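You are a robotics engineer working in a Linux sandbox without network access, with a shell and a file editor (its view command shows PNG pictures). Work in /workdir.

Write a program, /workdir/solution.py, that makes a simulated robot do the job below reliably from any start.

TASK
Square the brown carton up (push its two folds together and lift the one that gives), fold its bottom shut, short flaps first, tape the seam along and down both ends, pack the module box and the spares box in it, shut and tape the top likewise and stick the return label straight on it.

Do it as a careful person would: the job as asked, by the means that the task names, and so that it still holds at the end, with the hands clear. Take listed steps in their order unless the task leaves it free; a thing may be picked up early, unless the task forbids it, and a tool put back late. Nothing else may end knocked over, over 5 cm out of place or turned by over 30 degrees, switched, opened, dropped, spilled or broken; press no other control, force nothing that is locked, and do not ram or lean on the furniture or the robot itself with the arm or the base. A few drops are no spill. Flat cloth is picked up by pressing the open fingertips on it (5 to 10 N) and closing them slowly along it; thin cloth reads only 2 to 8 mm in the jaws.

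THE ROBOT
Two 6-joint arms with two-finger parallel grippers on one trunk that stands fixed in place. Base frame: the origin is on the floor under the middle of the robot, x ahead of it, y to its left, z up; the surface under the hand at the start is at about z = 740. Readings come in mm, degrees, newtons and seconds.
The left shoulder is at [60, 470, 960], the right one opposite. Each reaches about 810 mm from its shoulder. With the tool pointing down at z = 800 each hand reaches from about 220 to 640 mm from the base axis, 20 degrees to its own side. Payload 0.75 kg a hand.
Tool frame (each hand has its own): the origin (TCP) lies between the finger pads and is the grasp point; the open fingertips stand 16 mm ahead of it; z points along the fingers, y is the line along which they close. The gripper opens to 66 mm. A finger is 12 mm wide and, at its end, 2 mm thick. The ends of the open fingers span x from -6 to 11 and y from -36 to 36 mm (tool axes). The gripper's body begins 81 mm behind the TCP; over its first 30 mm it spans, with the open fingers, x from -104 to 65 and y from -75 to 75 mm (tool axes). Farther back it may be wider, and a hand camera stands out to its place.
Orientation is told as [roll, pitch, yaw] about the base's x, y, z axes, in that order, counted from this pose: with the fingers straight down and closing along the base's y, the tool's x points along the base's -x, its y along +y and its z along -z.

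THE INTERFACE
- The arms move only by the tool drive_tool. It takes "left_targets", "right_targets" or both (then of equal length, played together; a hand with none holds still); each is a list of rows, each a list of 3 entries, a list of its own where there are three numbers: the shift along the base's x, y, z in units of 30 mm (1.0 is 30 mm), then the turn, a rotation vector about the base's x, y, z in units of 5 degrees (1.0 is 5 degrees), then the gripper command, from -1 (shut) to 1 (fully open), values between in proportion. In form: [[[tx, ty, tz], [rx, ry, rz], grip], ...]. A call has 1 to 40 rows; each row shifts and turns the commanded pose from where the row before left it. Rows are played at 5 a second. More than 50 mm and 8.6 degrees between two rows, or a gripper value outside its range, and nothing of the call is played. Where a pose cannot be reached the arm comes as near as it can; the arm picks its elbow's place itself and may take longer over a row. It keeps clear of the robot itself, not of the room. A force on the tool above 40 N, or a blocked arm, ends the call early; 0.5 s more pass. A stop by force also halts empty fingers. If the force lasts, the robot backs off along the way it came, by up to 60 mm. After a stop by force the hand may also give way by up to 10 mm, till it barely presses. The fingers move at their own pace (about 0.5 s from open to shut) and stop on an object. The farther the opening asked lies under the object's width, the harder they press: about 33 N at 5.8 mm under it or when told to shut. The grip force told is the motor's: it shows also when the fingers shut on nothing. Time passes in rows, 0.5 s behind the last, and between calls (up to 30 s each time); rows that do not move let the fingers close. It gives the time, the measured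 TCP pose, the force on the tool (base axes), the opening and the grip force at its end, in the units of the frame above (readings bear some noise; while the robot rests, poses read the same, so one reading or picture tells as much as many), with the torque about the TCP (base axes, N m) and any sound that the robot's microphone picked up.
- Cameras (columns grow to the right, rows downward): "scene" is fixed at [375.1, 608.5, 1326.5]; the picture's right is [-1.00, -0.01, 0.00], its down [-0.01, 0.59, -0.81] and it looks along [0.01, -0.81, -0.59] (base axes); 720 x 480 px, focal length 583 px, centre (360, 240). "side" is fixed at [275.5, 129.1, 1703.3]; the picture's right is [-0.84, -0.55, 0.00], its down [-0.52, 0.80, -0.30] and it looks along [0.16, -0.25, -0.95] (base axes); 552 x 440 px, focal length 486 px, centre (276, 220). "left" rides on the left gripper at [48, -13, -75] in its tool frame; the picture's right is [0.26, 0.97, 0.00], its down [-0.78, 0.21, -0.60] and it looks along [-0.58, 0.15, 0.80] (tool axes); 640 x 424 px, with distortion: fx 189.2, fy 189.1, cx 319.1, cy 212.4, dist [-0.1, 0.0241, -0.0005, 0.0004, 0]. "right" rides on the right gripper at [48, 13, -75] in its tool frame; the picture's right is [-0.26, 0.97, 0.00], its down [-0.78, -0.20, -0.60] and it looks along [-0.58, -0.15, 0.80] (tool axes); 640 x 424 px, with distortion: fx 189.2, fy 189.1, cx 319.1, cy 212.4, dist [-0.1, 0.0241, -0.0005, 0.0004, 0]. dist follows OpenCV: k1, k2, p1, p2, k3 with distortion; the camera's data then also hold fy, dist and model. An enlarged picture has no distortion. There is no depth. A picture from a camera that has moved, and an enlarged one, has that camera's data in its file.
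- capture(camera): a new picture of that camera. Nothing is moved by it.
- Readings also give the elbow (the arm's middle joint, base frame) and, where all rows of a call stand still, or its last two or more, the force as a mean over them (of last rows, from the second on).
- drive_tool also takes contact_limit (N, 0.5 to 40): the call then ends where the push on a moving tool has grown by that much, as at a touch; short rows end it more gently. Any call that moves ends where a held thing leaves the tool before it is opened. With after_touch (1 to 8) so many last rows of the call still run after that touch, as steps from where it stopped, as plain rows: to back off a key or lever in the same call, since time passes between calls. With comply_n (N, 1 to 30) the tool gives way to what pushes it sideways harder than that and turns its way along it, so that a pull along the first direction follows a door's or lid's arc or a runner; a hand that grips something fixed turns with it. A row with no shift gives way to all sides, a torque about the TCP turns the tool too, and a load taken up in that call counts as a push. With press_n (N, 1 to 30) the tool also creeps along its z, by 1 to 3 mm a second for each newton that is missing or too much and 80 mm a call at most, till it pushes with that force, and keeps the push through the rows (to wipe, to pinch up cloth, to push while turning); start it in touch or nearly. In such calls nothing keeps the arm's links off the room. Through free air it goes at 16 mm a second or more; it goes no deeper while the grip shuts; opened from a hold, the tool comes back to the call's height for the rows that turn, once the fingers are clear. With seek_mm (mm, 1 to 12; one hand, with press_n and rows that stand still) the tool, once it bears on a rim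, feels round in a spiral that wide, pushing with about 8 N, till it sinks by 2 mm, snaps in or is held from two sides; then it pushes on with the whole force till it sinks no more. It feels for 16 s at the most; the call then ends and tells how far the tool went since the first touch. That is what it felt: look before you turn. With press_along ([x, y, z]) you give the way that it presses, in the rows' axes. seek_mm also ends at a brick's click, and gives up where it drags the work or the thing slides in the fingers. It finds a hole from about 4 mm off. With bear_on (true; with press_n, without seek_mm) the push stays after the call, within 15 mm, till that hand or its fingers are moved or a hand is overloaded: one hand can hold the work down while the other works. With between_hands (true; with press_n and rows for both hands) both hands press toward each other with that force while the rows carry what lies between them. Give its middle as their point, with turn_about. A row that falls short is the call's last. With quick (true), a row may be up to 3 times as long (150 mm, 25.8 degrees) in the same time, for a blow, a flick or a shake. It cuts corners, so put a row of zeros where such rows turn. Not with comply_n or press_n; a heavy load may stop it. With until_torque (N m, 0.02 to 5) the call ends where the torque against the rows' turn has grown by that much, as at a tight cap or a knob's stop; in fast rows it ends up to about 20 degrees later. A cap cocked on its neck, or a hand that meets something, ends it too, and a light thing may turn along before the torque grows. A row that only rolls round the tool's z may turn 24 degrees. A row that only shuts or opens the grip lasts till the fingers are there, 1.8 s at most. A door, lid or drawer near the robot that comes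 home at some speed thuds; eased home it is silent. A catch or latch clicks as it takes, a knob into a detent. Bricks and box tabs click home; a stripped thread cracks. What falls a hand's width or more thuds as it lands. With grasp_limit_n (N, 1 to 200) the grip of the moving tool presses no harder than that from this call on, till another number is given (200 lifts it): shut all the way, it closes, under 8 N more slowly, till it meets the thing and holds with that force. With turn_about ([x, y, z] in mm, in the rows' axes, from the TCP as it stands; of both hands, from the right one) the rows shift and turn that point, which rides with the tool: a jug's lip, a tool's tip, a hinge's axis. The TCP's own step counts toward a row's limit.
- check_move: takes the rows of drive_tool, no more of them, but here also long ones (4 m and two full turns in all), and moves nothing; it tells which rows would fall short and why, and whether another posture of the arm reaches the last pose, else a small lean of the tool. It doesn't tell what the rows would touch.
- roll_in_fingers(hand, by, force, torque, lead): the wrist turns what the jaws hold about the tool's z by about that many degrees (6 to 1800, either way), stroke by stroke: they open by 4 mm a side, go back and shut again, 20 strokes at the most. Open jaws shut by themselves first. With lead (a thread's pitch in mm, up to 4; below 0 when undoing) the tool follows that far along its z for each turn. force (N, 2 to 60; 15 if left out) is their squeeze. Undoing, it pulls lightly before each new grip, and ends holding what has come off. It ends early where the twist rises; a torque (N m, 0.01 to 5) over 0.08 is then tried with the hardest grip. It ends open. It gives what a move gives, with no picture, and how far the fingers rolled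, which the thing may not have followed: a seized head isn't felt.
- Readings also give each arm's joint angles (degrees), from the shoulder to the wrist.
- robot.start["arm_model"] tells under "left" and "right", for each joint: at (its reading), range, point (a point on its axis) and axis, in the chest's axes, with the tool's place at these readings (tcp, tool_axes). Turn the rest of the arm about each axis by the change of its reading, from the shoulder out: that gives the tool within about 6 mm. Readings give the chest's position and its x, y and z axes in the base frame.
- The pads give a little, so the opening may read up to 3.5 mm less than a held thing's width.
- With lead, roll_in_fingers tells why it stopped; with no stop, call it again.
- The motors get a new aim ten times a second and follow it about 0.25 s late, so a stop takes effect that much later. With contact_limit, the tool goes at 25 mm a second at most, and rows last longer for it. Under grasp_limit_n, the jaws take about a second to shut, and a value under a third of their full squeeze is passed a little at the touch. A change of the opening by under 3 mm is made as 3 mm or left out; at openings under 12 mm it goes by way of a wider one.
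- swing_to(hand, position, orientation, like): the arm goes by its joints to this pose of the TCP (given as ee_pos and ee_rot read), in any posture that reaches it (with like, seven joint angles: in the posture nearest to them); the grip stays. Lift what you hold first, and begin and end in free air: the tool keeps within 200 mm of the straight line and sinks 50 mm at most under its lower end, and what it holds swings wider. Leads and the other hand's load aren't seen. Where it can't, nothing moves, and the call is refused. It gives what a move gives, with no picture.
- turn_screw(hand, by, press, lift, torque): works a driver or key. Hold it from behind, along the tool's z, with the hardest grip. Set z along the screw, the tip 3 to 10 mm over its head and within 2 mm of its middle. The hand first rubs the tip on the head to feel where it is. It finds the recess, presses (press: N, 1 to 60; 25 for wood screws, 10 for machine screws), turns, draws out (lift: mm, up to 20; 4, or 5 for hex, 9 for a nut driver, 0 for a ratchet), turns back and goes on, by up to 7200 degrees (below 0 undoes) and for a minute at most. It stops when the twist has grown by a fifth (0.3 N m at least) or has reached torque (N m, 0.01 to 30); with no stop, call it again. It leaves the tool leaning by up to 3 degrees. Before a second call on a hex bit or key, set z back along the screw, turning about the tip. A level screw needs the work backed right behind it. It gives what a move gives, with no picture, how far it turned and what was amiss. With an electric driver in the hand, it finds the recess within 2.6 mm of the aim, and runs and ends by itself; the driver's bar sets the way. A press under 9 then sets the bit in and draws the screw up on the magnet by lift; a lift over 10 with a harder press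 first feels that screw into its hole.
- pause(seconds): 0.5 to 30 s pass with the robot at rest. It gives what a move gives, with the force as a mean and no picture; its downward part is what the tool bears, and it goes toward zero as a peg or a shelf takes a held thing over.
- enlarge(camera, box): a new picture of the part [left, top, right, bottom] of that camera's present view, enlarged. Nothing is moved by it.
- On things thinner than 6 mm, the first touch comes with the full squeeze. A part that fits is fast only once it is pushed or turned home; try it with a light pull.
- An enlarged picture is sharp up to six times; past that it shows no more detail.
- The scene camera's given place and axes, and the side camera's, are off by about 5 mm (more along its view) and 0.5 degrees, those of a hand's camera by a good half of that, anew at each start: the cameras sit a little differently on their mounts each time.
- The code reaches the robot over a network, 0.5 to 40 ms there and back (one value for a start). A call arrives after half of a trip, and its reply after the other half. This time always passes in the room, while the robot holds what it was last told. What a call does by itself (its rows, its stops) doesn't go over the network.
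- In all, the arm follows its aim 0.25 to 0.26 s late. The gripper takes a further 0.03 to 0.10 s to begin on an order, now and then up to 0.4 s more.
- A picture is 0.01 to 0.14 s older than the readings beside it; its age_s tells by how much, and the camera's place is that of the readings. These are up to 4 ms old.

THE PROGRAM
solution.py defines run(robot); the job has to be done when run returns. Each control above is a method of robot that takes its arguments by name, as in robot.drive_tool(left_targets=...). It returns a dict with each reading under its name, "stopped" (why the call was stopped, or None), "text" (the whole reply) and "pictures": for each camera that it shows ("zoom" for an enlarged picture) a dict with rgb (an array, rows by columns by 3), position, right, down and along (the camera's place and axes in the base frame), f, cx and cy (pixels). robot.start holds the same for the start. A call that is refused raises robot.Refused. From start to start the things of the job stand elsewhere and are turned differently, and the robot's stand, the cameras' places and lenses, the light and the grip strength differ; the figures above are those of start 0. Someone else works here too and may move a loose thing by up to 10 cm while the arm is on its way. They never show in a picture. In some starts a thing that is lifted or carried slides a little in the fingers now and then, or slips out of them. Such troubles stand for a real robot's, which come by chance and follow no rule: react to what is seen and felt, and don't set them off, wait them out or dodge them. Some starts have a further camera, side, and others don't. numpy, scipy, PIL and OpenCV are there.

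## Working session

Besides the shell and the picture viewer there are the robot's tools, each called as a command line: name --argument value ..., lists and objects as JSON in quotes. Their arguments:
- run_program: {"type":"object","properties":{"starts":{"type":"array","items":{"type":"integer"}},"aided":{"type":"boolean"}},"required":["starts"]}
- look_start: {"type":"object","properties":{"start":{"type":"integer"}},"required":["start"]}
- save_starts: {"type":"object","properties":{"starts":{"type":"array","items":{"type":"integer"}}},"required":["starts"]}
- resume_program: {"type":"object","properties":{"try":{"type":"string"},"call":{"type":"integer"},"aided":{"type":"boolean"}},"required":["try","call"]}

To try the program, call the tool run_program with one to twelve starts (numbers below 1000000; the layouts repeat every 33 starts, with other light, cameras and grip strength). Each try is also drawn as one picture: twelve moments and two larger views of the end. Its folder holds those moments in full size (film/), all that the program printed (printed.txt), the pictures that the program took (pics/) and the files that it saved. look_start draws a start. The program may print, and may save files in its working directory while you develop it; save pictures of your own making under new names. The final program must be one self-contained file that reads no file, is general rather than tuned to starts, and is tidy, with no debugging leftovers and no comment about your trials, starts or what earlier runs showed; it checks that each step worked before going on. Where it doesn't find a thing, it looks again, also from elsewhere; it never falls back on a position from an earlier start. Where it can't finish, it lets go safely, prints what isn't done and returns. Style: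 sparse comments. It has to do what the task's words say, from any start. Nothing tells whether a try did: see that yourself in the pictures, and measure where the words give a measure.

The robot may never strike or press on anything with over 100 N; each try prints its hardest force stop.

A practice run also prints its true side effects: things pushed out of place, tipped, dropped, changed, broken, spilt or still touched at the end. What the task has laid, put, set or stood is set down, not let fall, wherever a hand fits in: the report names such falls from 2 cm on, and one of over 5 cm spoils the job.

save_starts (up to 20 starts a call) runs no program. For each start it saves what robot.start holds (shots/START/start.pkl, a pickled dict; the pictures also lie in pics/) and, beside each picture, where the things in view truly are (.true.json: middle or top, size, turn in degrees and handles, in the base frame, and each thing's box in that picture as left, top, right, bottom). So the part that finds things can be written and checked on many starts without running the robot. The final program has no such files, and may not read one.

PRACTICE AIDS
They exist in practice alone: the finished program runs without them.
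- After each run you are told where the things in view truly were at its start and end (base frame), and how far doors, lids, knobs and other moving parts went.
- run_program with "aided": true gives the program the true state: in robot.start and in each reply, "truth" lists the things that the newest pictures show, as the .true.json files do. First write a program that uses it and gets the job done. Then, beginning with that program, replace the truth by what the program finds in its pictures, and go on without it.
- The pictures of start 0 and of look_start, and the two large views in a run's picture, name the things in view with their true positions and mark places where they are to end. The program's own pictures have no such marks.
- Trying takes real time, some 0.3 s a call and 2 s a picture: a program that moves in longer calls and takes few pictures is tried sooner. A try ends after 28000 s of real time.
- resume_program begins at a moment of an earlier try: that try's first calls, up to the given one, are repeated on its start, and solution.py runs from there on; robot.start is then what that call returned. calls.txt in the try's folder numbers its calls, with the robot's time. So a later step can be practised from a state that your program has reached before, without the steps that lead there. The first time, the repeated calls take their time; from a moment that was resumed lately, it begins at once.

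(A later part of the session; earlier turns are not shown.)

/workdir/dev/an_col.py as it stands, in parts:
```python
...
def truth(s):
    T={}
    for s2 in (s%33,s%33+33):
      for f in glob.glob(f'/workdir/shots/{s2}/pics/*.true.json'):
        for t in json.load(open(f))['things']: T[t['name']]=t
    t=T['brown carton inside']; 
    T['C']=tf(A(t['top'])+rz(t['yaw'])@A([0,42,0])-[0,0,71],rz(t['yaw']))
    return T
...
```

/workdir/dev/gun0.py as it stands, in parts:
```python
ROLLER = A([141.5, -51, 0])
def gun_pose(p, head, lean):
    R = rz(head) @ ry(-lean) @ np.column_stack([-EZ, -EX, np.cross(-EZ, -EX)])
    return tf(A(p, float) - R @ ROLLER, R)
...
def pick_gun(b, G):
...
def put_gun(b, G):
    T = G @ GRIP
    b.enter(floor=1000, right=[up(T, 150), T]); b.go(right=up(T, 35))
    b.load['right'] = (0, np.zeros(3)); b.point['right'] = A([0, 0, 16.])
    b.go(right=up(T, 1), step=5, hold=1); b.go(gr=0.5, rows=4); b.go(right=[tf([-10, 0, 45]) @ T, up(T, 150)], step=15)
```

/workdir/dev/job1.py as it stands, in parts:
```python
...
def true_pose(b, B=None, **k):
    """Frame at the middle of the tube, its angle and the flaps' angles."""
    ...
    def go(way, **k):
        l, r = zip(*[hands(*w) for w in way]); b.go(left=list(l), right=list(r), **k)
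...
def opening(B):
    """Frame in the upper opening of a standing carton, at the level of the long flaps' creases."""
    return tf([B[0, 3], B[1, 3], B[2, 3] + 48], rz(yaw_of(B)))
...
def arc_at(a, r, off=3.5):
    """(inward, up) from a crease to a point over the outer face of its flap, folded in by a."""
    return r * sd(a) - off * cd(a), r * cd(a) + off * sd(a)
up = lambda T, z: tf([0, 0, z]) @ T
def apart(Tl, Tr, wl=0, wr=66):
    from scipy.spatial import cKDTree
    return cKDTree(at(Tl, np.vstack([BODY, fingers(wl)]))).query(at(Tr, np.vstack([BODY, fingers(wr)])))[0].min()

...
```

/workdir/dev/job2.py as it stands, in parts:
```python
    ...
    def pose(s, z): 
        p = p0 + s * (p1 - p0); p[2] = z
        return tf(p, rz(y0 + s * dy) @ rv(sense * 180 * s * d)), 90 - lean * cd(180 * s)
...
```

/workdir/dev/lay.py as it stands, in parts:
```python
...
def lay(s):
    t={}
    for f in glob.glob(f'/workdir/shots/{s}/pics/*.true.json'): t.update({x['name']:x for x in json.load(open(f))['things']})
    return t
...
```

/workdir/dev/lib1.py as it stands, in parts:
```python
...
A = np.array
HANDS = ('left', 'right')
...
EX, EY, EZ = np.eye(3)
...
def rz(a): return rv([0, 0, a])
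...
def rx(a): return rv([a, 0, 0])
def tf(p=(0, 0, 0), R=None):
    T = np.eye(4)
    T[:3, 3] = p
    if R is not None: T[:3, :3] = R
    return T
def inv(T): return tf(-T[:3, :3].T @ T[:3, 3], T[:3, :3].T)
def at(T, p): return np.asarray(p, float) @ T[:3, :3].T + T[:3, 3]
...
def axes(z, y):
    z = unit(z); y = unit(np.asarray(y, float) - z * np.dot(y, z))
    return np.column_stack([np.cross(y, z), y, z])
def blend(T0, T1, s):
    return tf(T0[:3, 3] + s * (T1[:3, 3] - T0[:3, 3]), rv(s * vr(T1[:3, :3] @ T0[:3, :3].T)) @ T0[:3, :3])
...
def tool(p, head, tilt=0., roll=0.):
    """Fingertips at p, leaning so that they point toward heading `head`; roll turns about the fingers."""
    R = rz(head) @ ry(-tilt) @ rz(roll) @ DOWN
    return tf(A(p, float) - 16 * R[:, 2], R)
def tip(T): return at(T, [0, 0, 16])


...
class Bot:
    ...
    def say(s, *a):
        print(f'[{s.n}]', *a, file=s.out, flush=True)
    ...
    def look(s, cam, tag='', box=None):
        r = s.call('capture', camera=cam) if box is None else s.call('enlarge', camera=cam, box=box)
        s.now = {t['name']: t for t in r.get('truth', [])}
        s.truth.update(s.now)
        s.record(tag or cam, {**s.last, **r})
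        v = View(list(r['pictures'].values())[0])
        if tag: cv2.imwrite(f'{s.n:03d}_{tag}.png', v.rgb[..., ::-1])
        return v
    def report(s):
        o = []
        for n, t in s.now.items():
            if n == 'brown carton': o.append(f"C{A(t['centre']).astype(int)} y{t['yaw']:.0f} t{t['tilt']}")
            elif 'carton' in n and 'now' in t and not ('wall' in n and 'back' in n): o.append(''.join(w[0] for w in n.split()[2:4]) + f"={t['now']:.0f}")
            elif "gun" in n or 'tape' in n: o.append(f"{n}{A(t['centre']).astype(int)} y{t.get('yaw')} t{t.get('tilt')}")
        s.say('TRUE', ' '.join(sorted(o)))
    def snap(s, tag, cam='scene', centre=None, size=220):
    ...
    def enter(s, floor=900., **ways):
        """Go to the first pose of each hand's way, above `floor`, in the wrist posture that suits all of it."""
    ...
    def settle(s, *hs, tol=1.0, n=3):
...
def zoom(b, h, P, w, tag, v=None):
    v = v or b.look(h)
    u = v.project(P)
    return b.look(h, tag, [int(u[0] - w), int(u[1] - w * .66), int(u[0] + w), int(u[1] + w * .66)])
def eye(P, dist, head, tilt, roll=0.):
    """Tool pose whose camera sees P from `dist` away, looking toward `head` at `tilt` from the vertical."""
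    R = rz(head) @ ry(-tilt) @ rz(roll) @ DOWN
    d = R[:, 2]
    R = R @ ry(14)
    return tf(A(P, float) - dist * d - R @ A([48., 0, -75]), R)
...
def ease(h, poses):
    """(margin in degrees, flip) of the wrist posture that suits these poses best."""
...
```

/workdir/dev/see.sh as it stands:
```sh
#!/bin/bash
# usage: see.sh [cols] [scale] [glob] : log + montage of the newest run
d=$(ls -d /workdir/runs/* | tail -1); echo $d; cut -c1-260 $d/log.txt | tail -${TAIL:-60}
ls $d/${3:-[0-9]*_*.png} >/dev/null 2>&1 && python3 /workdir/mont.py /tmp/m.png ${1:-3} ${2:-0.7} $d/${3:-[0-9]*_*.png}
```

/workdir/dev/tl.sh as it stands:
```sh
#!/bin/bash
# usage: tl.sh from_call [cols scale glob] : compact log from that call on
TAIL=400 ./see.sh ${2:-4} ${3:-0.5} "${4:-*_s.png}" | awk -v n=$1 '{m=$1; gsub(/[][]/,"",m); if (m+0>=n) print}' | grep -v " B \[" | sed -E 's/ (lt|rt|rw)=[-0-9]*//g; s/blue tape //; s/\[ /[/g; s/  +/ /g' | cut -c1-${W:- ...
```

View /tmp/m.png

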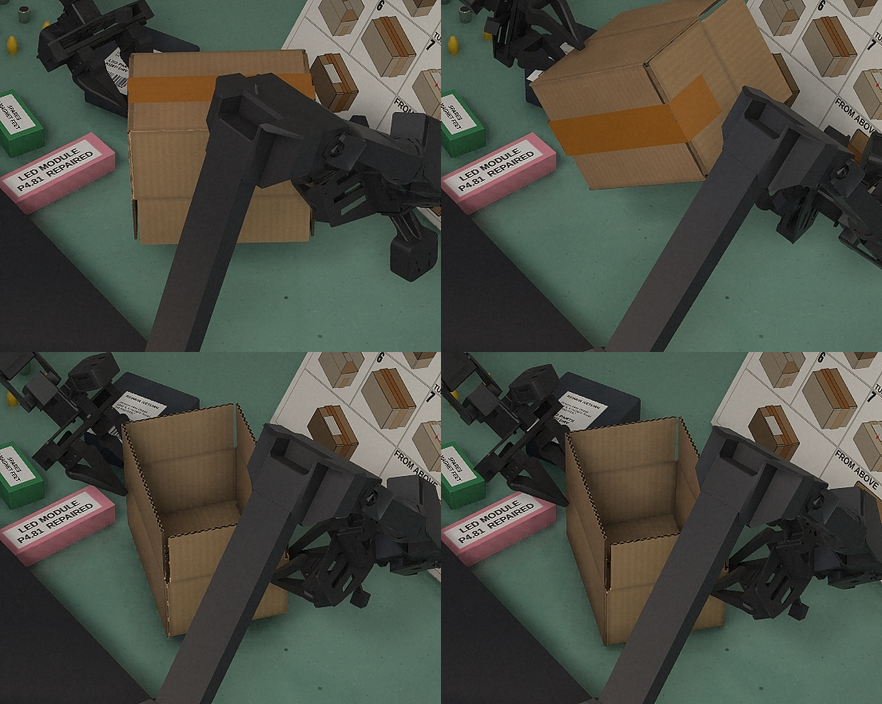

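```bash
cd /workdir/dev; cat lay.py; python3 - <<'E'
import json,glob
t={}
for f in glob.glob('/workdir/shots/28/pics/*.true.json'):
    j=json.load(open(f)); print(f, list(j.keys()))
    for x in j['things']: t[x['name']]=x
for n in t:
    if 'carton' not in n or n=='brown carton': print(t[n])
E
```

```text
import json,glob,numpy as np,cv2
def lay(s):
    t={}
    for f in glob.glob(f'/workdir/shots/{s}/pics/*.true.json'): t.update({x['name']:x for x in json.load(open(f))['things']})
    return t
if __name__=='__main__':
    ims=[]
    for s in range(33):
        t=lay(s); im=np.full((150,270,3),255,np.uint8)
        P=lambda p:np.c_[(500-np.array(p)[:,1])*.2,(850-np.array(p)[:,0])*.2].astype(np.int32)
        def rect(c,yaw,x0,x1,y0,y1,col):
            a=np.radians(yaw);R=np.array([[np.cos(a),-np.sin(a)],[np.sin(a),np.cos(a)]])
            cv2.fillPoly(im,[P(np.array([[x0,y0],[x1,y0],[x1,y1],[x0,y1]])@R.T+c[:2])],col)
        for x in (200,300,400,500,600): cv2.line(im,(0,int((850-x)*.2)),(270,int((850-x)*.2)),(225,225,225))
        for y in (0,-470,470): cv2.line(im,(int((500-y)*.2),0),(int((500-y)*.2),150),(225,225,225))
        for n,x in t.items():
            if n=='brown carton': rect(x['centre'],x['yaw'],-103,243,-119,119,(90,140,190))
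            elif 'carton' not in n and 'size' in x and 'label'!=n[-5:]:
                col={'module box':(180,140,230),'spares box':(60,160,60),'label feeder':(50,50,50),'blue tape gun':(220,120,30),'leaflet':(170,170,170)}.get(n,(0,0,255))
                rect(x['centre'],x['yaw'],-x['size'][0]/2,x['size'][0]/2,-x['size'][1]/2,x['size'][1]/2,col)
        cv2.putText(im,str(s),(2,14),0,.5,(0,0,0)); cv2.rectangle(im,(0,0),(269,149),(0,0,0)); ims.append(im)
    ims+=[ims[0]*0]*2
    cv2.imwrite('/tmp/m.png',np.vstack([np.hstack(ims[i:i+5]) for i in range(0,35,5)]))
/workdir/shots/28/pics/000_side.true.json ['time_s', 'things']
/workdir/shots/28/pics/000_scene.true.json ['time_s', 'things']
/workdir/shots/28/pics/000_right.true.json ['time_s', 'things']
/workdir/shots/28/pics/000_left.true.json ['time_s', 'things']
{'name': 'brown carton', 'centre': [359.0, -160.0, 742.0], 'size': [200.0, 96.0, 4.0], 'yaw': -90.0, 'tilt': 0, 'foot_top_z': [740.0, 743.0], 'box': [91, 31, 212, 136]}
{'name': 'module box', 'centre': [288.0, 29.0, 755.0], 'size': [160.0, 52.0, 30.0], 'yaw': 1.0, 'tilt': 0, 'foot_top_z': [740.0, 770.0], 'box': [237, -18, 291, 128]}
{'name': 'spares box', 'centre': [296.0, 159.0, 756.0], 'size': [95.0, 50.0, 32.0], 'yaw': -97.0, 'tilt': 0, 'foot_top_z': [740.0, 772.0], 'box': [309, 69, 379, 129]}
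{'name': 'return label', 'centre': [446.0, 105.0, 815.0], 'size': [64.0, 100.0, 0.0], 'yaw': -68.0, 'tilt': 0, 'foot_top_z': [814.0, 816.0], 'box': [261, 158, 310, 215]}
{'name': 'label feeder', 'centre': [477.0, 117.0, 777.0], 'size': [120.0, 118.0, 75.0], 'yaw': -68.0, 'tilt': 0, 'foot_top_z': [740.0, 815.0], 'box': [253, 160, 327, 231]}
{'name': 'power socket', 'centre': [325.0, 310.0, 749.0], 'size': [28.0, 16.0, 18.0], 'yaw': 3.0, 'tilt': 0, 'foot_top_z': [740.0, 758.0], 'box': [402, 133, 422, 153]}
{'name': 'guide pin', 'centre': [390.0, 310.0, 753.0], 'size': [15.0, 15.0, 26.0], 'yaw': -87.0, 'tilt': 0, 'foot_top_z': [740.0, 766.0], 'box': [390, 168, 401, 178]}
```

```bash
cd /workdir/dev; python3 lay.py; python3 - <<'E'
from lay import *
for s in range(33):
    t=lay(s); f=lambda n:(f"{int(t[n]['centre'][0])},{int(t[n]['centre'][1])},{int(t[n]['yaw'])}" if n in t else '-')
    print(s,'C',f('brown carton'),'M',f('module box'),'S',f('spares box'),'F',f('label feeder'),'G',f('blue tape gun'))
E
```

```text
0 C 447,-181,-125 M 360,-5,-3 S 361,160,100 F 516,133,-106 G -
1 C 426,-99,-57 M 409,139,-25 S 367,277,149 F 598,147,-96 G -
2 C 378,-168,-40 M 423,44,16 S 375,216,-129 F 608,121,-97 G -
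3 C 384,-143,-80 M 240,130,-74 S 359,167,-24 F 502,85,-104 G -
4 C 301,-203,-77 M 337,5,178 S 446,172,170 F 541,27,-86 G 501,-562,4
5 C - M 408,91,-5 S 391,203,108 F 608,146,-62 G -
6 C 412,-171,-133 M 279,4,14 S 323,116,84 F 494,33,-81 G -
7 C - M 420,45,0 S 351,172,121 F - G -
8 C 463,-96,-76 M 403,92,-2 S 447,308,-97 F - G -
9 C - M 478,174,91 S 302,105,-154 F 598,111,-102 G -
10 C - M 389,60,-99 S 479,214,39 F - G -
11 C 365,-53,-112 M 317,171,-43 S 333,354,-7 F 505,255,-82 G -
12 C 480,-192,-111 M 377,-24,10 S 367,94,-113 F 579,39,-96 G -
13 C 341,-153,-52 M 291,62,133 S 351,232,-97 F 535,111,-78 G -
14 C 497,-85,-97 M 405,75,-4 S 330,221,124 F - G -
15 C 319,-3,-101 M 344,173,1 S 273,297,134 F - G -
16 C 432,-74,-66 M 306,104,-5 S 341,197,5 F 503,126,-86 G 435,-404,6
17 C 433,13,-86 M 448,164,-178 S 479,275,-153 F - G -
18 C 281,-21,-75 M 514,71,-102 S 283,253,134 F 445,294,-74 G -
19 C - M 387,79,-2 S 358,225,-39 F 557,52,-85 G -
20 C 402,-32,-115 M 347,155,-180 S 354,368,65 F 518,215,-104 G -
21 C 523,-113,-110 M 356,95,-20 S 437,275,75 F 574,184,-102 G -
22 C 388,-74,-103 M 344,84,176 S 330,173,-158 F 520,204,-102 G -
23 C 368,-159,-66 M 355,99,65 S 473,168,117 F - G -
24 C 337,-168,-77 M 318,34,-7 S 308,138,-103 F 479,152,-93 G 432,-463,-3
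25 C 320,15,-103 M 320,196,-2 S 300,300,-22 F 494,320,-106 G -
26 C 537,-128,-123 M 358,41,-117 S 475,100,-109 F - G -
27 C 441,-144,-88 M 327,28,8 S 320,146,29 F 518,149,-98 G -
28 C 359,-160,-90 M 288,29,1 S 296,159,-97 F 477,117,-68 G -
29 C 380,-180,-90 M 320,-5,0 S 328,150,167 F 516,50,-90 G -
30 C 378,-121,-83 M 338,84,156 S 326,211,-77 F 595,156,-88 G -
31 C 486,-153,-113 M 463,73,143 S 481,255,93 F - G -
32 C 508,-159,-87 M 328,-115,99 S 350,109,145 F 558,85,-96 G 469,-479,15
```

View /tmp/m.png

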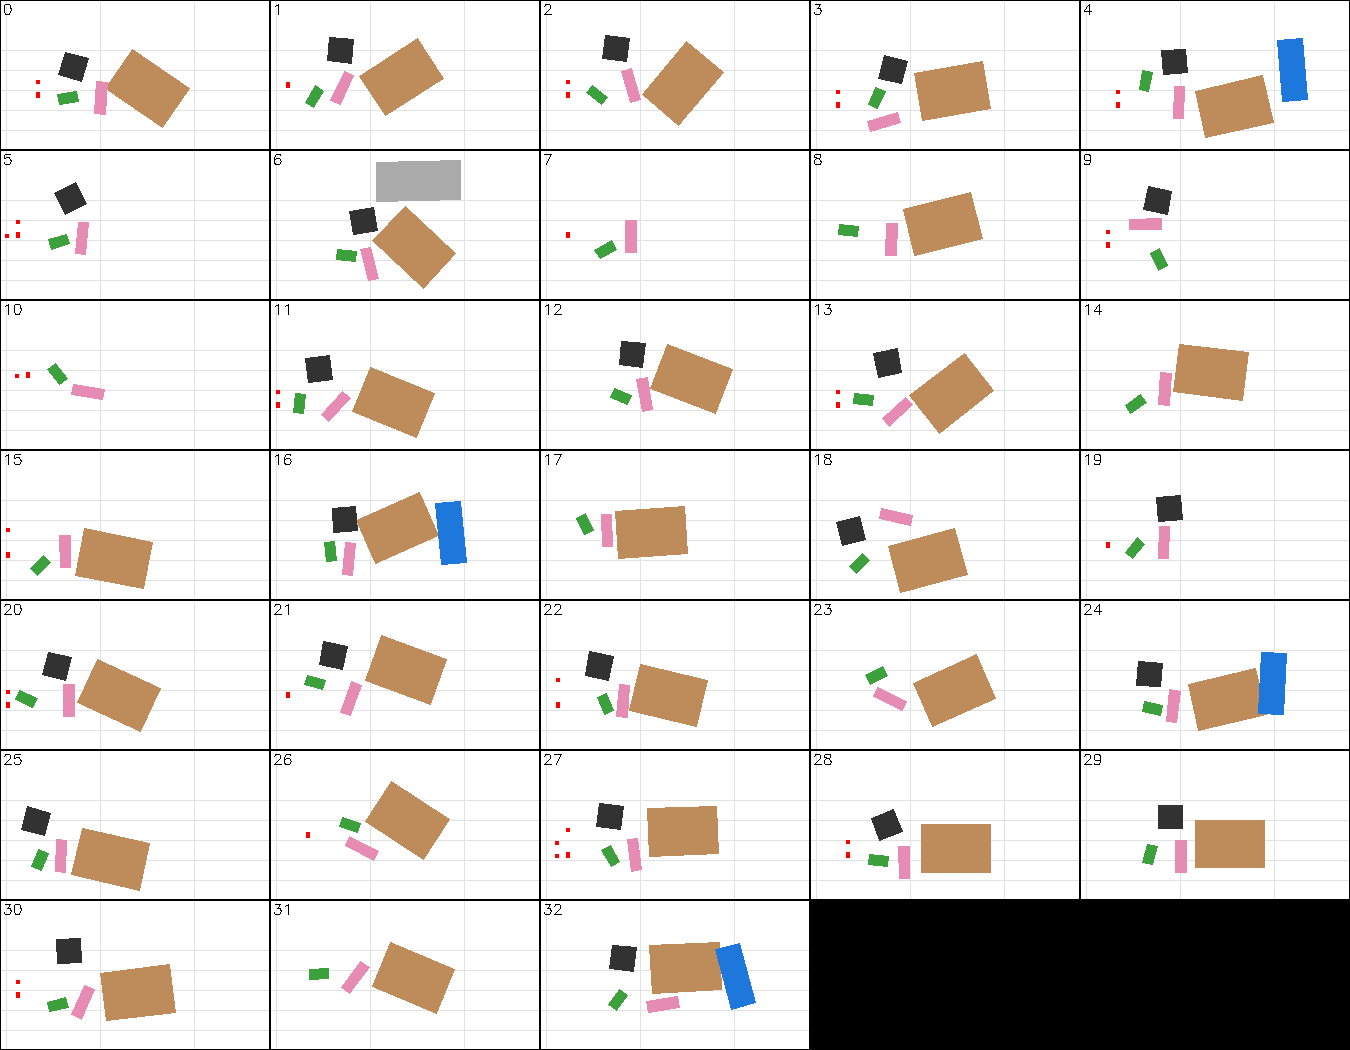

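```bash
cd /workdir/dev; python3 resume.py 075_start28 173; cat >> job2.py <<'E'
def on_flap(U, s, a, x, tilt=0, roll=0, r=45):
    """Fingers astride the long flap at side s, folded in by a."""
    return U @ tf([0, 71.75 * s, 0], rx(s * a)) @ tool([x, 0, r], 0, tilt, roll)
def back(T, d): return T @ tf([0, 0, -d])
def best(h, ways): return max(ways, key=lambda w: ease(h, w)[0])
def slide(b, U, V):
    Us = [blend(U, V, s) for s in np.linspace(0, 1, 7)]
    R = lambda U, a, roll: on_flap(U, -1, a, 10, -15, roll)
    L = lambda a: on_flap(V, 1, a, -70, 45)
    way = best('right', [[back(R(U, 0, r), 60), R(U, 0, r)] + [up(R(u, 0, r), 4) for u in Us] + [R(V, a, r) for a in range(0, -61, -10)] for r in (0, 180)])
    b.go(gr=0.2, gl=0.2); b.enter(floor=U[2, 3] + 90, right=way); b.go(right=way[1], step=15, hold=1); b.go(gr=-1, rows=4)
    b.go(right=way[2:10], step=20, hold=1); true_pose(b)
    lw = [back(L(0), 60)] + [L(a) for a in range(0, -61, -10)]
    b.say('HIT', [round(apart(l, r, 40, 0)) for l, r in zip(lw[1:], way[9:])])
    b.enter(floor=U[2, 3] + 60, left=lw); b.go(left=lw[1], step=15, hold=1); b.go(gl=-1, rows=4)
    b.go(left=lw[2:], right=way[10:], hold=1); true_pose(b)
    b.go(left=lw[-2:3:-1], right=way[-2:11:-1]); b.go(gl=0.3, gr=0.3, rows=3)
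    b.go(**{h: back(b.cmd[h], 60) for h in HANDS}); return true_pose(b)
def thing(b, name):
    t = b.truth[name]; return tf(t['centre'], rz(t['yaw'])), A(t['size'])
def carry(b, h, P, Q, size, high):
    """Take the box at P from above and set it down at Q."""
    def way(yaw, turn, tilt):
        G = tf(R=rz(yaw)) @ tool([0, 0, size[2] / 2 - 18], 0, tilt); p, q = P @ G, Q @ rz4(turn) @ G
        over = lambda T: up(T, high - tip(T)[2])
        return [up(p, 70), p, over(p), over(q), q]
    w = best(h, [way(y, t, tilt) for y in (0, 180) for t in (0, 180) for tilt in (0,)])
    b.go(**{'g' + h[0]: 1}); b.enter(floor=high, **{h: w}); b.go(**{h: up(w[1], 28)}); b.settle(h)
    b.go(**{h: w[1]}, step=10, hold=1); b.go(**{'g' + h[0]: -1}, rows=6, grasp_limit_n=18)
    b.load[h] = (1.5, np.zeros(3))
    b.go(**{h: w[2]}, step=20, hold=1); b.look(h, 's'); b.report()
    b.go(**{h: w[3]}); b.settle(h); b.go(**{h: up(w[4], 20)}, step=20); b.load[h] = (0, np.zeros(3)); b.go(**{h: w[4]}, step=5, hold=1); b.look(h, 's'); true_pose(b)
    b.go(**{'g' + h[0]: 1}, rows=3, grasp_limit_n=200); b.go(**{h: w[3]}, step=20); b.look(h, 's')
    b.say([(n, t['centre'], t['yaw'], t['tilt']) for n, t in b.now.items() if 'box' in n])
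rz4 = lambda a: tf(R=rz(a))
E
cat > t_x.py <<'E'
def main(b):
    B, _, _ = true_pose(b); U = opening(B)
    B, _, _ = slide(b, U, tf([400, -180, U[2, 3]], rz(-45))); U = opening(B)
    b.enter(floor=930, left=[tool([350, 250, 950], -30, 0)])
    P, size = thing(b, 'module box')
    carry(b, 'right', P, U @ tf([0, 0, 747 + 15 - U[2, 3]]), size, 945)
    P, size = thing(b, 'spares box'); Q = tf([290, 20, P[2, 3]], rz(90))
    carry(b, 'left', P, Q, size, 820)
    b.enter(floor=930, left=[tool([350, 250, 950], -30, 0)])
    P, size = thing(b, 'spares box'); B, _, _ = true_pose(b); U = opening(B)
    carry(b, 'right', P, U @ tf([0, 0, 747 + 30 + 16 - U[2, 3]]), size, 945)
E
./build.sh lib1.py state.py geo.py job1.py gun0.py job2.py t_x.py; python3 dry.py 075_start28 173 2>&1 | tail -12
```

```text
[182] swing left 21 [ 64.  26.  88. -32.  25.  43.]
[192] swing left 45 [ 37.   3. 104.  -0.  73.   7.]
[194] swing right 15 [66. 49. 55.  0. 76. 65.]
[209] swing left 26 [ 53.  19. 109.  -0.  52. -44.]
[223] swing left 45 [ 37.   3. 104.  -0.  73.   7.]
         ~~~~~~~~^^^
  File "<string>", line 270, in run
  File "<string>", line 602, in main
  File "<string>", line 584, in carry
  File "<string>", line 243, in enter
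ValueError: right cannot reach -99.0 [array([296., 159., 824.])]
```

resume_program --try "075_start28" --call 173 --aided true

```text
start 28: the program ran to its end; ended at 438 s after 77 calls; force stops 1, the hardest at 40 N; side effects: none; picture: runs/076_start28/film.png
truly, at the start (base frame, mm): brown carton middle [359.0, -160.0, 742.0], turned -90.0 degrees; module box middle [288.0, 29.0, 755.0], turned 1.0 degrees; brown carton inside top [317.0, -160.0, 813.0], turned -90.0 degrees; spares box middle [296.0, 159.0, 756.0], turned -97.0 degrees; return label middle [446.0, 105.0, 815.0], turned -68.0 degrees; label feeder middle [477.0, 117.0, 777.0], turned -68.0 degrees; brown carton back wall middle [358.0, -300.0, 751.0], turned to 178.0 degrees (shut 90.0, open 0.0); brown carton left wall middle [359.0, -130.0, 748.0], turned to 2.0 degrees (shut 90.0, open 0.0); brown carton back bottom flap middle [274.0, -300.0, 751.0], turned to 0.0 degrees (shut 90.0, open 0.0); brown carton back top flap middle [442.0, -301.0, 751.0], turned to 0.0 degrees (shut 90.0, open 0.0); brown carton right wall middle [358.0, -330.0, 744.0], turned to 2.0 degrees (shut 90.0, open 0.0); brown carton front bottom flap middle [275.0, -160.0, 742.0], turned to 0.0 degrees (shut 90.0, open 0.0); brown carton left bottom flap middle [279.0, -130.0, 748.0], turned to 0.0 degrees (shut 90.0, open 0.0); power socket middle [325.0, 310.0, 749.0], turned 3.0 degrees; guide pin middle [390.0, 310.0, 753.0], turned -87.0 degrees; brown carton front top flap middle [443.0, -161.0, 742.0], turned to 0.0 degrees (shut 90.0, open 0.0)
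truly, at the end (base frame, mm): brown carton middle [451.0, -136.0, 790.0], turned -45.0 degrees; module box middle [420.0, -192.0, 762.0], turned -48.0 degrees; spares box middle [395.0, -185.0, 793.0], turned -45.0 degrees; return label middle [446.0, 105.0, 815.0], turned -68.0 degrees; brown carton back top flap middle [336.0, -246.0, 870.0], turned to -26.8 degrees (shut 90.0, open 0.0); brown carton front top flap middle [463.0, -124.0, 870.0], turned to -28.0 degrees (shut 90.0, open 0.0); brown carton left top flap middle [331.0, -117.0, 869.0], turned to 8.6 degrees (shut 90.0, open 0.0); brown carton right top flap middle [471.0, -258.0, 870.0], turned to -0.3 degrees (shut 90.0, open 0.0); brown carton back wall middle [347.0, -235.0, 790.0], turned to 89.2 degrees (shut 90.0, open 0.0); brown carton right wall middle [470.0, -258.0, 790.0], turned to 90.8 degrees (shut 90.0, open 0.0); brown carton left wall middle [327.0, -113.0, 790.0], turned to 90.8 degrees (shut 90.0, open 0.0); brown carton back bottom flap middle [372.0, -210.0, 742.0], turned to 90.2 degrees (shut 90.0, open 0.0); brown carton front bottom flap middle [425.0, -161.0, 742.0], turned to 90.1 degrees (shut 90.0, open 0.0); guide pin middle [390.0, 310.0, 753.0], turned -87.0 degrees; power socket middle [325.0, 310.0, 749.0], turned 3.0 degrees; brown carton right bottom flap middle [446.0, -232.0, 746.0], turned to 89.8 degrees (shut 90.0, open 0.0)
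truly, parts that move: brown carton back wall turns from 90 (shut) to 0 (open) degrees: 178 at the start, 89 to 178 on the way, 89.2 at the end; brown carton left wall turns from 90 (shut) to 0 (open) degrees: 2 at the start, 2 to 91 on the way, 90.8 at the end; brown carton back bottom flap turns from 90 (shut) to 0 (open) degrees: 0 at the start, 0 to 90.3 on the way, 90.2 at the end; brown carton back top flap turns from 90 (shut) to 0 (open) degrees: 0 at the start, -57.6 to 1.4 on the way, -26.8 at the end; brown carton right wall turns from 90 (shut) to 0 (open) degrees: 2 at the start, 2 to 91 on the way, 90.8 at the end; brown carton front bottom flap turns from 90 (shut) to 0 (open) degrees: 0 at the start, 0 to 90.2 on the way, 90.1 at the end; brown carton left bottom flap turns from 90 (shut) to 0 (open) degrees: 0 at the start, 0 to 90 on the way, 89.8 at the end; brown carton front top flap turns from 90 (shut) to 0 (open) degrees: 0 at the start, -59.5 to 1.6 on the way, -28 at the end
```

```bash
cd /workdir/dev; W=130 ./tl.sh 174 4 0.45 '*_[as].png' | sed -E 's/ (bb|fb|lb|rb|lw)=[0-9]*//g'
```

```text
[174] TRUE C[455 -162 790] y-113 t90 bt=0 ft=1
[175] l [354 6 905] e[1 1 -5] 1d F[2 -2 -4] w39.5 | r [425 -276 905] e[-1 -0 -5] 0d F[-0 0 -6] w39.5
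[175] swing right 14 [51. 5. 105. 5. 56. 161.]
[176] r [385 -201 943] e[-0 -1 -2] 1d F[11 6 -0] w39.5
[177] r [317 -140 931] e[-1 -0 -2] 1d F[8 9 -1] w39.5
[178] r [312 -131 938] e[-1 -1 -3] 1d F[6 7 -2] w39.5
[179] r [318 -116 882] e[-1 -1 -1] 0d F[1 1 5] w39.5
[180] r [318 -116 882] e[-1 -1 -1] 1d F[-0 -1 6] w2.5
[181] r [356 -238 884] e[-1 -1 1] 0d F[-1 0 3] w2.5
[182] TRUE C[449 -130 790] y-45 t89 bt=-0 ft=1
[182] HIT [102, 127, 165, 183, 196, 209, 220]
[182] swing left 21 [64. 26. 88. -32. 25. 43.]
[183] l [342 -39 906] e[-2 -0 1] 0d F[-5 10 1] w39.5
[184] l [371 -50 927] e[0 -1 2] 0d F[-5 10 1] w39.5
[185] l [405 -84 902] e[4 -4 19] 2d F[-3 7 10] w39.5
[186] l [403 -86 903] e[2 -6 20] 2d F[-5 6 10] w2.5
[187] l [442 -47 870] e[13 5 10] 2d F[-4 8 9] w2.5 | r [328 -267 861] e[-1 -1 1] 1d F[-0 -2 9] w2.5
[188] TRUE C[449 -133 790] y-45 t90 bt=-58 ft=-60
[189] l [429 -62 892] e[12 2 15] 2d F[-0 6 6] w2.5 | r [340 -257 876] e[-0 -3 -1] 1d F[-9 -7 4] w2.5
[190] l [418 -68 889] e[1 -4 12] 1d F[-4 6 3] w42.5 | r [341 -254 876] e[0 -1 -1] 1d F[-6 -4 0] w42.5
[191] l [402 -18 906] e[0 1 -8] 0d F[8 -8 -4] w42.5 | r [330 -286 927] e[-1 -0 -0] 0d F[-0 1 -5] w42.5
[192] TRUE C[449 -134 790] y-46 t90 bt=-27 ft=-28
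[192] swing left 45 [37. 3. 104. -0. 73. 7.]
[193] l [350 249 948] e[0 -1 -2] 0d F[8 -6 -2] w42.5
[194] r [331 -286 928] e[0 -0 1] 0d F[3 2 -5] w65.5
[194] swing right 15 [66. 49. 55. 0. 76. 65.]
[195] r [281 40 825] e[-2 0 3] 0d F[2 2 4] w65.5
[196] r [281 40 783] e[-2 -0 3] 0d F[1 2 4] w65.5
[197] r [283 40 778] e[-0 0 -2] 0d F[-1 -2 4] w65.5
[198] r [283 41 779] e[0 1 -1] 0d F[-6 -15 0] w65.5
[199] r [283 40 778] e[0 -0 -2] 0d F[5 14 -1] w65.5
[200] r [283 41 754] e[0 1 2] 0d F[1 2 4] w65.5
[201] r [283 40 752] e[-0 -0 0] 0d F[-4 -9 2] w50.8
[202] r [284 40 940] e[1 0 -5] 0d F[-6 -13 -8] w50.8
[203] TRUE C[449 -134 790] y-46 t90 ft=-28
[204] r [399 -184 940] e[2 -0 -5] 1d F[12 10 -1] w50.8
[205] r [398 -184 945] e[0 -1 0] 0d F[12 11 -1] w50.8
[206] r [401 -183 795] e[4 1 16] 2d F[-2 -2 16] w50.8
[207] r [418 -190 792] e[21 -7 33] 5d F[-1 0 -0] w50.8 stopped: stopped in row 5 (right hand): the force on the tool passed its li
[209] TRUE C[453 -138 798] y-46 t90 bt=-27 ft=-28
[210] r [417 -188 792] e[-1 2 -0] 0d F[6 6 6] w65.8
[211] r [395 -183 942] e[-2 0 -3] 0d F[1 0 -6] w65.8
[212] [('module box', [420.0, -192.0, 762.0], -48.0, 0), ('spares box', [296.0, 159.0, 756.0], -97.0, 0)]
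[213] l [350 251 950] e[0 1 -0] 0d F[1 -0 -0] w65.5
[213] swing left 26 [53. 19. 109. -0. 52. -44.]
[214] l [298 159 822] e[2 -0 -2] 1d F[1 -0 4] w65.5
[215] l [298 158 781] e[2 -1 -1] 1d F[1 -1 3] w65.5
[216] l [294 161 777] e[-2 2 -5] 1d F[7 -6 -4] w65.5
[217] l [295 159 781] e[-1 -0 -1] 0d F[1 0 -8] w65.5
[218] l [296 158 781] e[0 -1 -1] 0d F[0 -1 -7] w65.5
[219] l [296 159 756] e[0 -0 2] 1d F[2 -0 3] w65.5
[220] l [295 159 755] e[-1 0 1] 0d F[-1 1 4] w49.2
[221] l [297 159 819] e[1 0 -1] 0d F[0 -2 -10] w49.2
[222] TRUE C[451 -136 790] y-45 t90 bt=-27 ft=-28
[223] l [288 19 823] e[-2 -1 3] 1d F[-6 12 -2] w49.2
[224] l [290 19 820] e[0 -1 0] 0d F[-5 8 -1] w49.2
[225] l [292 19 774] e[2 -1 -0] 0d F[1 -2 0] w49.2
[226] l [292 21 755] e[2 1 1] 0d F[-2 2 9] w49.2
[228] TRUE C[451 -136 790] y-45 t90 bt=-27 ft=-28
[229] l [292 21 755] e[2 1 1] 0d F[2 -2 0] w66.0
[230] l [292 22 812] e[2 2 -8] 1d F[1 -2 -6] w66.0
[231] [('module box', [420.0, -192.0, 762.0], -48.0, 0), ('spares box', [292.0, 21.0, 756.0], -90.0, 0)]
[231] swing left 45 [37. 3. 104. -0. 73. 7.]
[232] l [350 251 947] e[0 1 -3] 1d F[9 -7 -0] w66.0
[233] TRUE C[451 -136 790] y-45 t90 bt=-27 ft=-28
[234] r [396 -181 948] e[-2 3 3] 1d F[2 1 -1] w65.8
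[234] swing right 18 [65. 46. 61. 0. 73. 155.]
[235] r [288 22 825] e[-4 1 1] 0d F[1 3 4] w65.8
[236] r [288 23 784] e[-4 2 2] 0d F[1 3 3] w65.8
[237] r [292 21 781] e[0 0 -1] 0d F[-7 -14 2] w65.8
[238] r [291 18 751] e[-1 -3 -3] 1d F[-4 -8 4] w65.8
[239] r [292 19 750] e[-0 -2 -4] 0d F[1 2 4] w49.2
[240] r [293 20 936] e[1 -1 -9] 1d F[-3 -4 -8] w49.2
[241] TRUE C[451 -136 790] y-45 t90 ft=-28
[242] r [399 -187 937] e[0 -1 -8] 1d F[12 10 -2] w49.2
[243] r [399 -186 944] e[0 -1 -1] 0d F[2 2 -9] w49.2
[244] r [399 -185 817] e[-0 0 6] 1d F[1 1 1] w49.2
[245] r [397 -187 796] e[-1 -1 5] 1d F[2 2 2] w49.2
[247] TRUE C[451 -136 790] y-45 t90 bt=-27 ft=-28
[248] r [397 -187 796] e[-2 -1 5] 1d F[-4 -2 2] w66.0
[249] r [398 -186 945] e[-1 -1 0] 1d F[1 2 -6] w66.0
[250] [('module box', [420.0, -192.0, 762.0], -48.0, 0), ('spares box', [395.0, -185.0, 793.0], -45.0, 0)]
```

View /tmp/m.png

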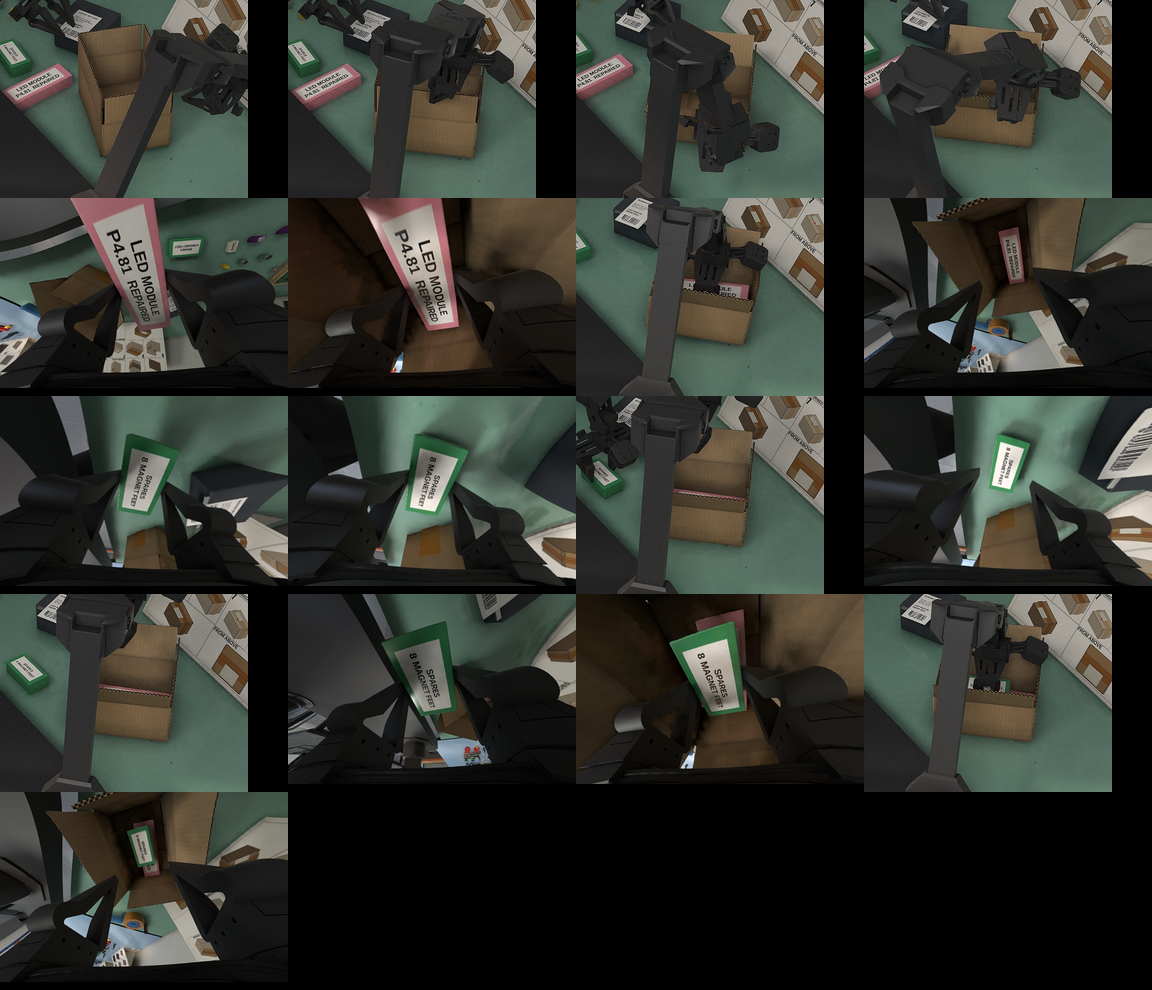

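```bash
cd /workdir/dev; python3 resume.py 076_start28 250; cat > job3.py <<'E'
def shut(b, U, a0):
    ex, ey = U[:3, 0], U[:3, 1]
    def R(a, r=55):
        i, z = arc_at(a, r); return U @ tf([101.75 - i - 33, -3, z - 4 + 16], axes(-EZ, -EX))
    def L(a):
        i, z = arc_at(a, np.interp(a, [60, 105], [55, 38])); return U @ tool([-101.75 + i - 2, -38, z - 4], 0, np.interp(a, [0, 90], [35, 42]), 90)
    mid = lambda: U @ tf([0, -3, -30 + 16], axes(-EZ, -EX))
    b.go(gl=-1, gr=1); b.enter(floor=U[2, 3] + 82, left=[up(L(-15), 70), L(-15), L(105)], right=[up(R(-12), 50), R(-12), mid()])
    b.go(left=L(-15), right=R(-12)); b.go(left=L(0), right=R(0), step=8)
    b.go(left=L(15), right=R(15), fl=4 * ex, fr=-4 * ex, step=5)
    b.go(left=[L(a) for a in range(30, 106, 15)], right=[R(a) for a in np.linspace(30, 108, 6)], fl=-5 * EZ, fr=-4 * EZ, step=10)
    b.go(right=mid(), step=6, hold=1); B, _, _ = true_pose(b); U = opening(B)
    N = lambda a: on_flap(U, 1, a, -78, 45)
    b.go(left=[L(60), up(L(0), 45)], fl=0 * EZ, fr=-7 * EZ); b.enter(floor=U[2, 3] + 20, left=[up(back(N(a0), 60), 10), N(a0), N(25), N(50)])
    b.go(gl=0.1, rows=2); b.go(left=N(a0), step=15, hold=1); b.go(gl=-1, rows=4); true_pose(b)
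    b.go(left=[N(a) for a in np.linspace(a0, 50, 12)], fl=-7 * EZ, hold=1); true_pose(b)
    b.go(right=up(b.cmd['right'], 110), fr=0 * EZ, step=15)
    z = U[2, 3]; B, _, _ = true_pose(b); U = opening(B); U[2, 3] = z; ex, ey = U[:3, 0], U[:3, 1]
    def F(a):
        i, z = arc_at(a, np.interp(a, [30, 90], [58, 42])); return U @ tool([10, -71.75 + i - np.interp(a, [-30, 0, 30], [18, 7, 2]), z], 150, 25, 180)
    b.go(gr=-1); b.enter(floor=U[2, 3] + 82, right=[up(F(a0 - 15), 50), F(a0 - 15), F(90)]); b.go(right=F(a0 - 15))
    b.go(right=F(a0), step=8); b.go(right=[F(a) for a in np.linspace(a0 + 15, 15, 3)], fl=-4 * ey - 7 * EZ, fr=5 * ey, step=6)
    b.go(right=[F(a) for a in range(30, 91, 10)], left=[N(a) for a in (50, 48, 42, 36, 30, 25, 25)], fl=0 * EZ, fr=-10 * EZ, step=8, hold=1); true_pose(b)
    def H(a):
        i, z = arc_at(a, np.interp(a, [30, 90], [58, 38.5])); return U @ tool([-55, 71.75 - i - 33, z + 2], 0, 40, 0)
    b.go(gl=1, rows=3)
    b.go(left=H(20)); true_pose(b)
    b.go(left=[H(a) for a in range(30, 91, 10)], fl=-14 * EZ, step=8, hold=1); true_pose(b)
    b.go(right=up(b.cmd['right'], 100), fr=0 * EZ)
def tape(b, G):
    B, _, _ = true_pose(b); U = opening(B); ex = U[:3, 0]
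    b.go(right=tf([0, -120, 30]) @ b.cmd['right'])
    H = pick_gun(b, G); b.point['right'] = at(H, ROLLER)
    T = lambda X, z, lean: U @ gun_pose([X, 0, z], 180, lean) @ inv(H)
    def see(X, z=0):
        b.snap('s', 'scene', centre=at(U, [X, 0, z]), size=130)
        b.say('roller', at(inv(U) @ b.pose('right') @ H, ROLLER).round(1))
    b.enter(floor=U[2, 3] + 45, right=[T(150, 0, 25), T(116, -45, 35), T(116, 14, 30), T(0, 14, 0), T(-112, 14, -45), T(-116, -60, -58), T(-116, -60, -30)])
    b.go(right=T(132, -45, 35)); b.settle('right')
    b.go(right=T(115.5, -45, 35), step=5); b.go(fr=-6 * ex, fl=4 * ex - 14 * EZ, rows=4, hold=1); see(100)
    b.go(right=T(115.5, -2, 35), step=6); b.go(right=T(112, 22, 33), fr=-4 * ex, fl=-14 * EZ, step=4)
    b.go(right=T(75, 20, 25), fr=-2 * ex, step=6); b.go(right=T(65, 15.5, 20), fr=-2 * ex - 5 * EZ, rows=3)
    b.go(right=T(25, 15.5, 10), step=8, hold=1); see(30)
    S = lambda z: U @ tool([-70, 55, z], -50, 45, 0)
    b.go(left=up(b.cmd['left'], 30), fl=0 * EZ, step=10); b.go(left=S(35), gl=0)
    b.go(left=S(3.5), step=8); b.go(fl=-16 * EZ, rows=3, hold=1); see(0)
    b.go(right=[T(-50, 15.5, -20), T(-85, 15.5, -45)], step=8, hold=1); see(-80)
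    b.go(right=[T(-112, 15, -50), T(-124, 3, -55), T(-124, -20, -58)], fr=0 * EZ, fl=-3 * ex - 16 * EZ, step=5, hold=1); see(-100)
    b.go(right=T(-115.5, -20, -58), fr=6 * ex, rows=4, hold=1)
    b.go(right=T(-115.5, -60, -58), step=4, hold=1); see(-100, -30)
    b.go(right=T(-115.5, -60, -30), turn=3, hold=1)
    b.go(right=T(-140, -60, -35), fr=0 * ex, fl=-10 * EZ, step=8); see(-100, -30)
    b.go(right=[T(-140, 50, -25), T(0, 70, 0)]); b.go(right=tf([0, -150, 30]) @ b.cmd['right'])
    put_gun(b, G)
    b.go(left=up(b.cmd['left'], 15), fl=0 * EZ, step=5); b.go(left=up(b.cmd['left'], 45), gl=1)
E
cat > t_x.py <<'E'
def main(b):
    B, _, _ = true_pose(b); shut(b, opening(B), -27)
    tape(b, tf([513, -564, 769], rz(6)))
    B, _, _ = true_pose(b); U = opening(B)
    P = A([446, 105, 815.])
    for head, tilt, d in ((-20, 20, 200), (0, 65, 190), (-80, 70, 200)):
        b.enter(floor=850, left=[eye(P, d, head, tilt)]); zoom(b, 'left', P, 110, 'z')
    b.enter(floor=900, right=[eye(at(U, [60, 0, 0]), 230, 135, 40)]); zoom(b, 'right', at(U, [20, 0, -10]), 130, 'z')
E
./build.sh lib1.py state.py geo.py job1.py gun0.py job2.py job3.py t_x.py; python3 dry.py 076_start28 250 2>&1 | tail -14
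```

```text
[252] swing left 17 [ 75.  37.  59. -20.  54. 127.]
[252] swing right 41 [ 29.  21.  82.   0.  77. -15.]
[260] swing left 14 [ 50.  23.  97.  55.  18. -30.]
[271] swing right 40 [ 19.  -6. 124.  28.  63.  82.]
[285] swing right 31 [-25.   7. 129.  77.  21.  80.]
[292] swing right 23 [ -5.  24.  84.  56.  64. -61.]
[322] swing right 31 [-25.   3. 127.  63.  23.  95.]
[331] swing left 39 [45. 31. 70. -3. 74. 26.]
[334] swing left 45 [ 68.  23. 110. -69.  50. 117.]
[337] swing left 45 [  17.   20.  119.   84.   48. -129.]
[341] swing right 29 [  15.   33.   64.   22.   97. -120.]
dry ok
```

resume_program --try "076_start28" --call 250 --aided true

```text
start 28: the program ran to its end; ended at 641 s after 98 calls; force stops 1, the hardest at 40 N; side effects: none; picture: runs/077_start28/film.png
truly, at the start (base frame, mm): brown carton middle [359.0, -160.0, 742.0], turned -90.0 degrees; module box middle [288.0, 29.0, 755.0], turned 1.0 degrees; brown carton inside top [317.0, -160.0, 813.0], turned -90.0 degrees; spares box middle [296.0, 159.0, 756.0], turned -97.0 degrees; return label middle [446.0, 105.0, 815.0], turned -68.0 degrees; label feeder middle [477.0, 117.0, 777.0], turned -68.0 degrees; brown carton back wall middle [358.0, -300.0, 751.0], turned to 178.0 degrees (shut 90.0, open 0.0); brown carton left wall middle [359.0, -130.0, 748.0], turned to 2.0 degrees (shut 90.0, open 0.0); brown carton back bottom flap middle [274.0, -300.0, 751.0], turned to 0.0 degrees (shut 90.0, open 0.0); brown carton back top flap middle [442.0, -301.0, 751.0], turned to 0.0 degrees (shut 90.0, open 0.0); brown carton right wall middle [358.0, -330.0, 744.0], turned to 2.0 degrees (shut 90.0, open 0.0); brown carton front bottom flap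 middle [275.0, -160.0, 742.0], turned to 0.0 degrees (shut 90.0, open 0.0); brown carton left bottom flap middle [279.0, -130.0, 748.0], turned to 0.0 degrees (shut 90.0, open 0.0); power socket middle [325.0, 310.0, 749.0], turned 3.0 degrees; guide pin middle [390.0, 310.0, 753.0], turned -87.0 degrees; brown carton front top flap middle [443.0, -161.0, 742.0], turned to 0.0 degrees (shut 90.0, open 0.0)
truly, at the end (base frame, mm): brown carton middle [446.0, -131.0, 790.0], turned -44.0 degrees; module box middle [416.0, -188.0, 762.0], turned -47.0 degrees; spares box middle [392.0, -182.0, 793.0], turned -44.0 degrees; return label middle [446.0, 105.0, 815.0], turned -68.0 degrees; label feeder middle [477.0, 117.0, 777.0], turned -68.0 degrees; brown carton right top flap middle [443.0, -228.0, 834.0], turned to 90.0 degrees (shut 90.0, open 0.0); brown carton right wall middle [469.0, -253.0, 790.0], turned to 90.7 degrees (shut 90.0, open 0.0); brown carton front top flap middle [421.0, -157.0, 838.0], turned to 90.3 degrees (shut 90.0, open 0.0); brown carton back top flap middle [370.0, -207.0, 838.0], turned to 90.2 degrees (shut 90.0, open 0.0); power socket middle [325.0, 310.0, 749.0], turned 3.0 degrees; magnet foot middle [445.0, 365.0, 750.0], turned -86.0 degrees; magnet foot middle [385.0, 365.0, 750.0], turned -88.0 degrees; capacitor middle [320.0, 365.0, 753.0], turned -95.0 degrees; brown carton back wall middle [345.0, -233.0, 790.0], turned to 89.3 degrees (shut 90.0, open 0.0); brown carton left top flap middle [348.0, -136.0, 834.0], turned to 90.0 degrees (shut 90.0, open 0.0); magnet foot middle [445.0, 425.0, 750.0], turned -90.0 degrees
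truly, parts that move: brown carton back wall turns from 90 (shut) to 0 (open) degrees: 178 at the start, 89.1 to 178 on the way, 89.3 at the end; brown carton left wall turns from 90 (shut) to 0 (open) degrees: 2 at the start, 2 to 90.9 on the way, 90.7 at the end; brown carton back bottom flap turns from 90 (shut) to 0 (open) degrees: 0 at the start, 0 to 90.3 on the way, 90 at the end; brown carton back top flap turns from 90 (shut) to 0 (open) degrees: 0 at the start, -57.6 to 90.3 on the way, 90.2 at the end; brown carton right wall turns from 90 (shut) to 0 (open) degrees: 2 at the start, 2 to 90.9 on the way, 90.7 at the end; brown carton front bottom flap turns from 90 (shut) to 0 (open) degrees: 0 at the start, 0 to 90.2 on the way, 90 at the end; brown carton left bottom flap turns from 90 (shut) to 0 (open) degrees: 0 at the start, 0 to 89.9 on the way, 89.7 at the end; brown carton front top flap turns from 90 (shut) to 0 (open) degrees: 0 at the start, -59.5 to 90.3 on the way, 90.3 at the end
```

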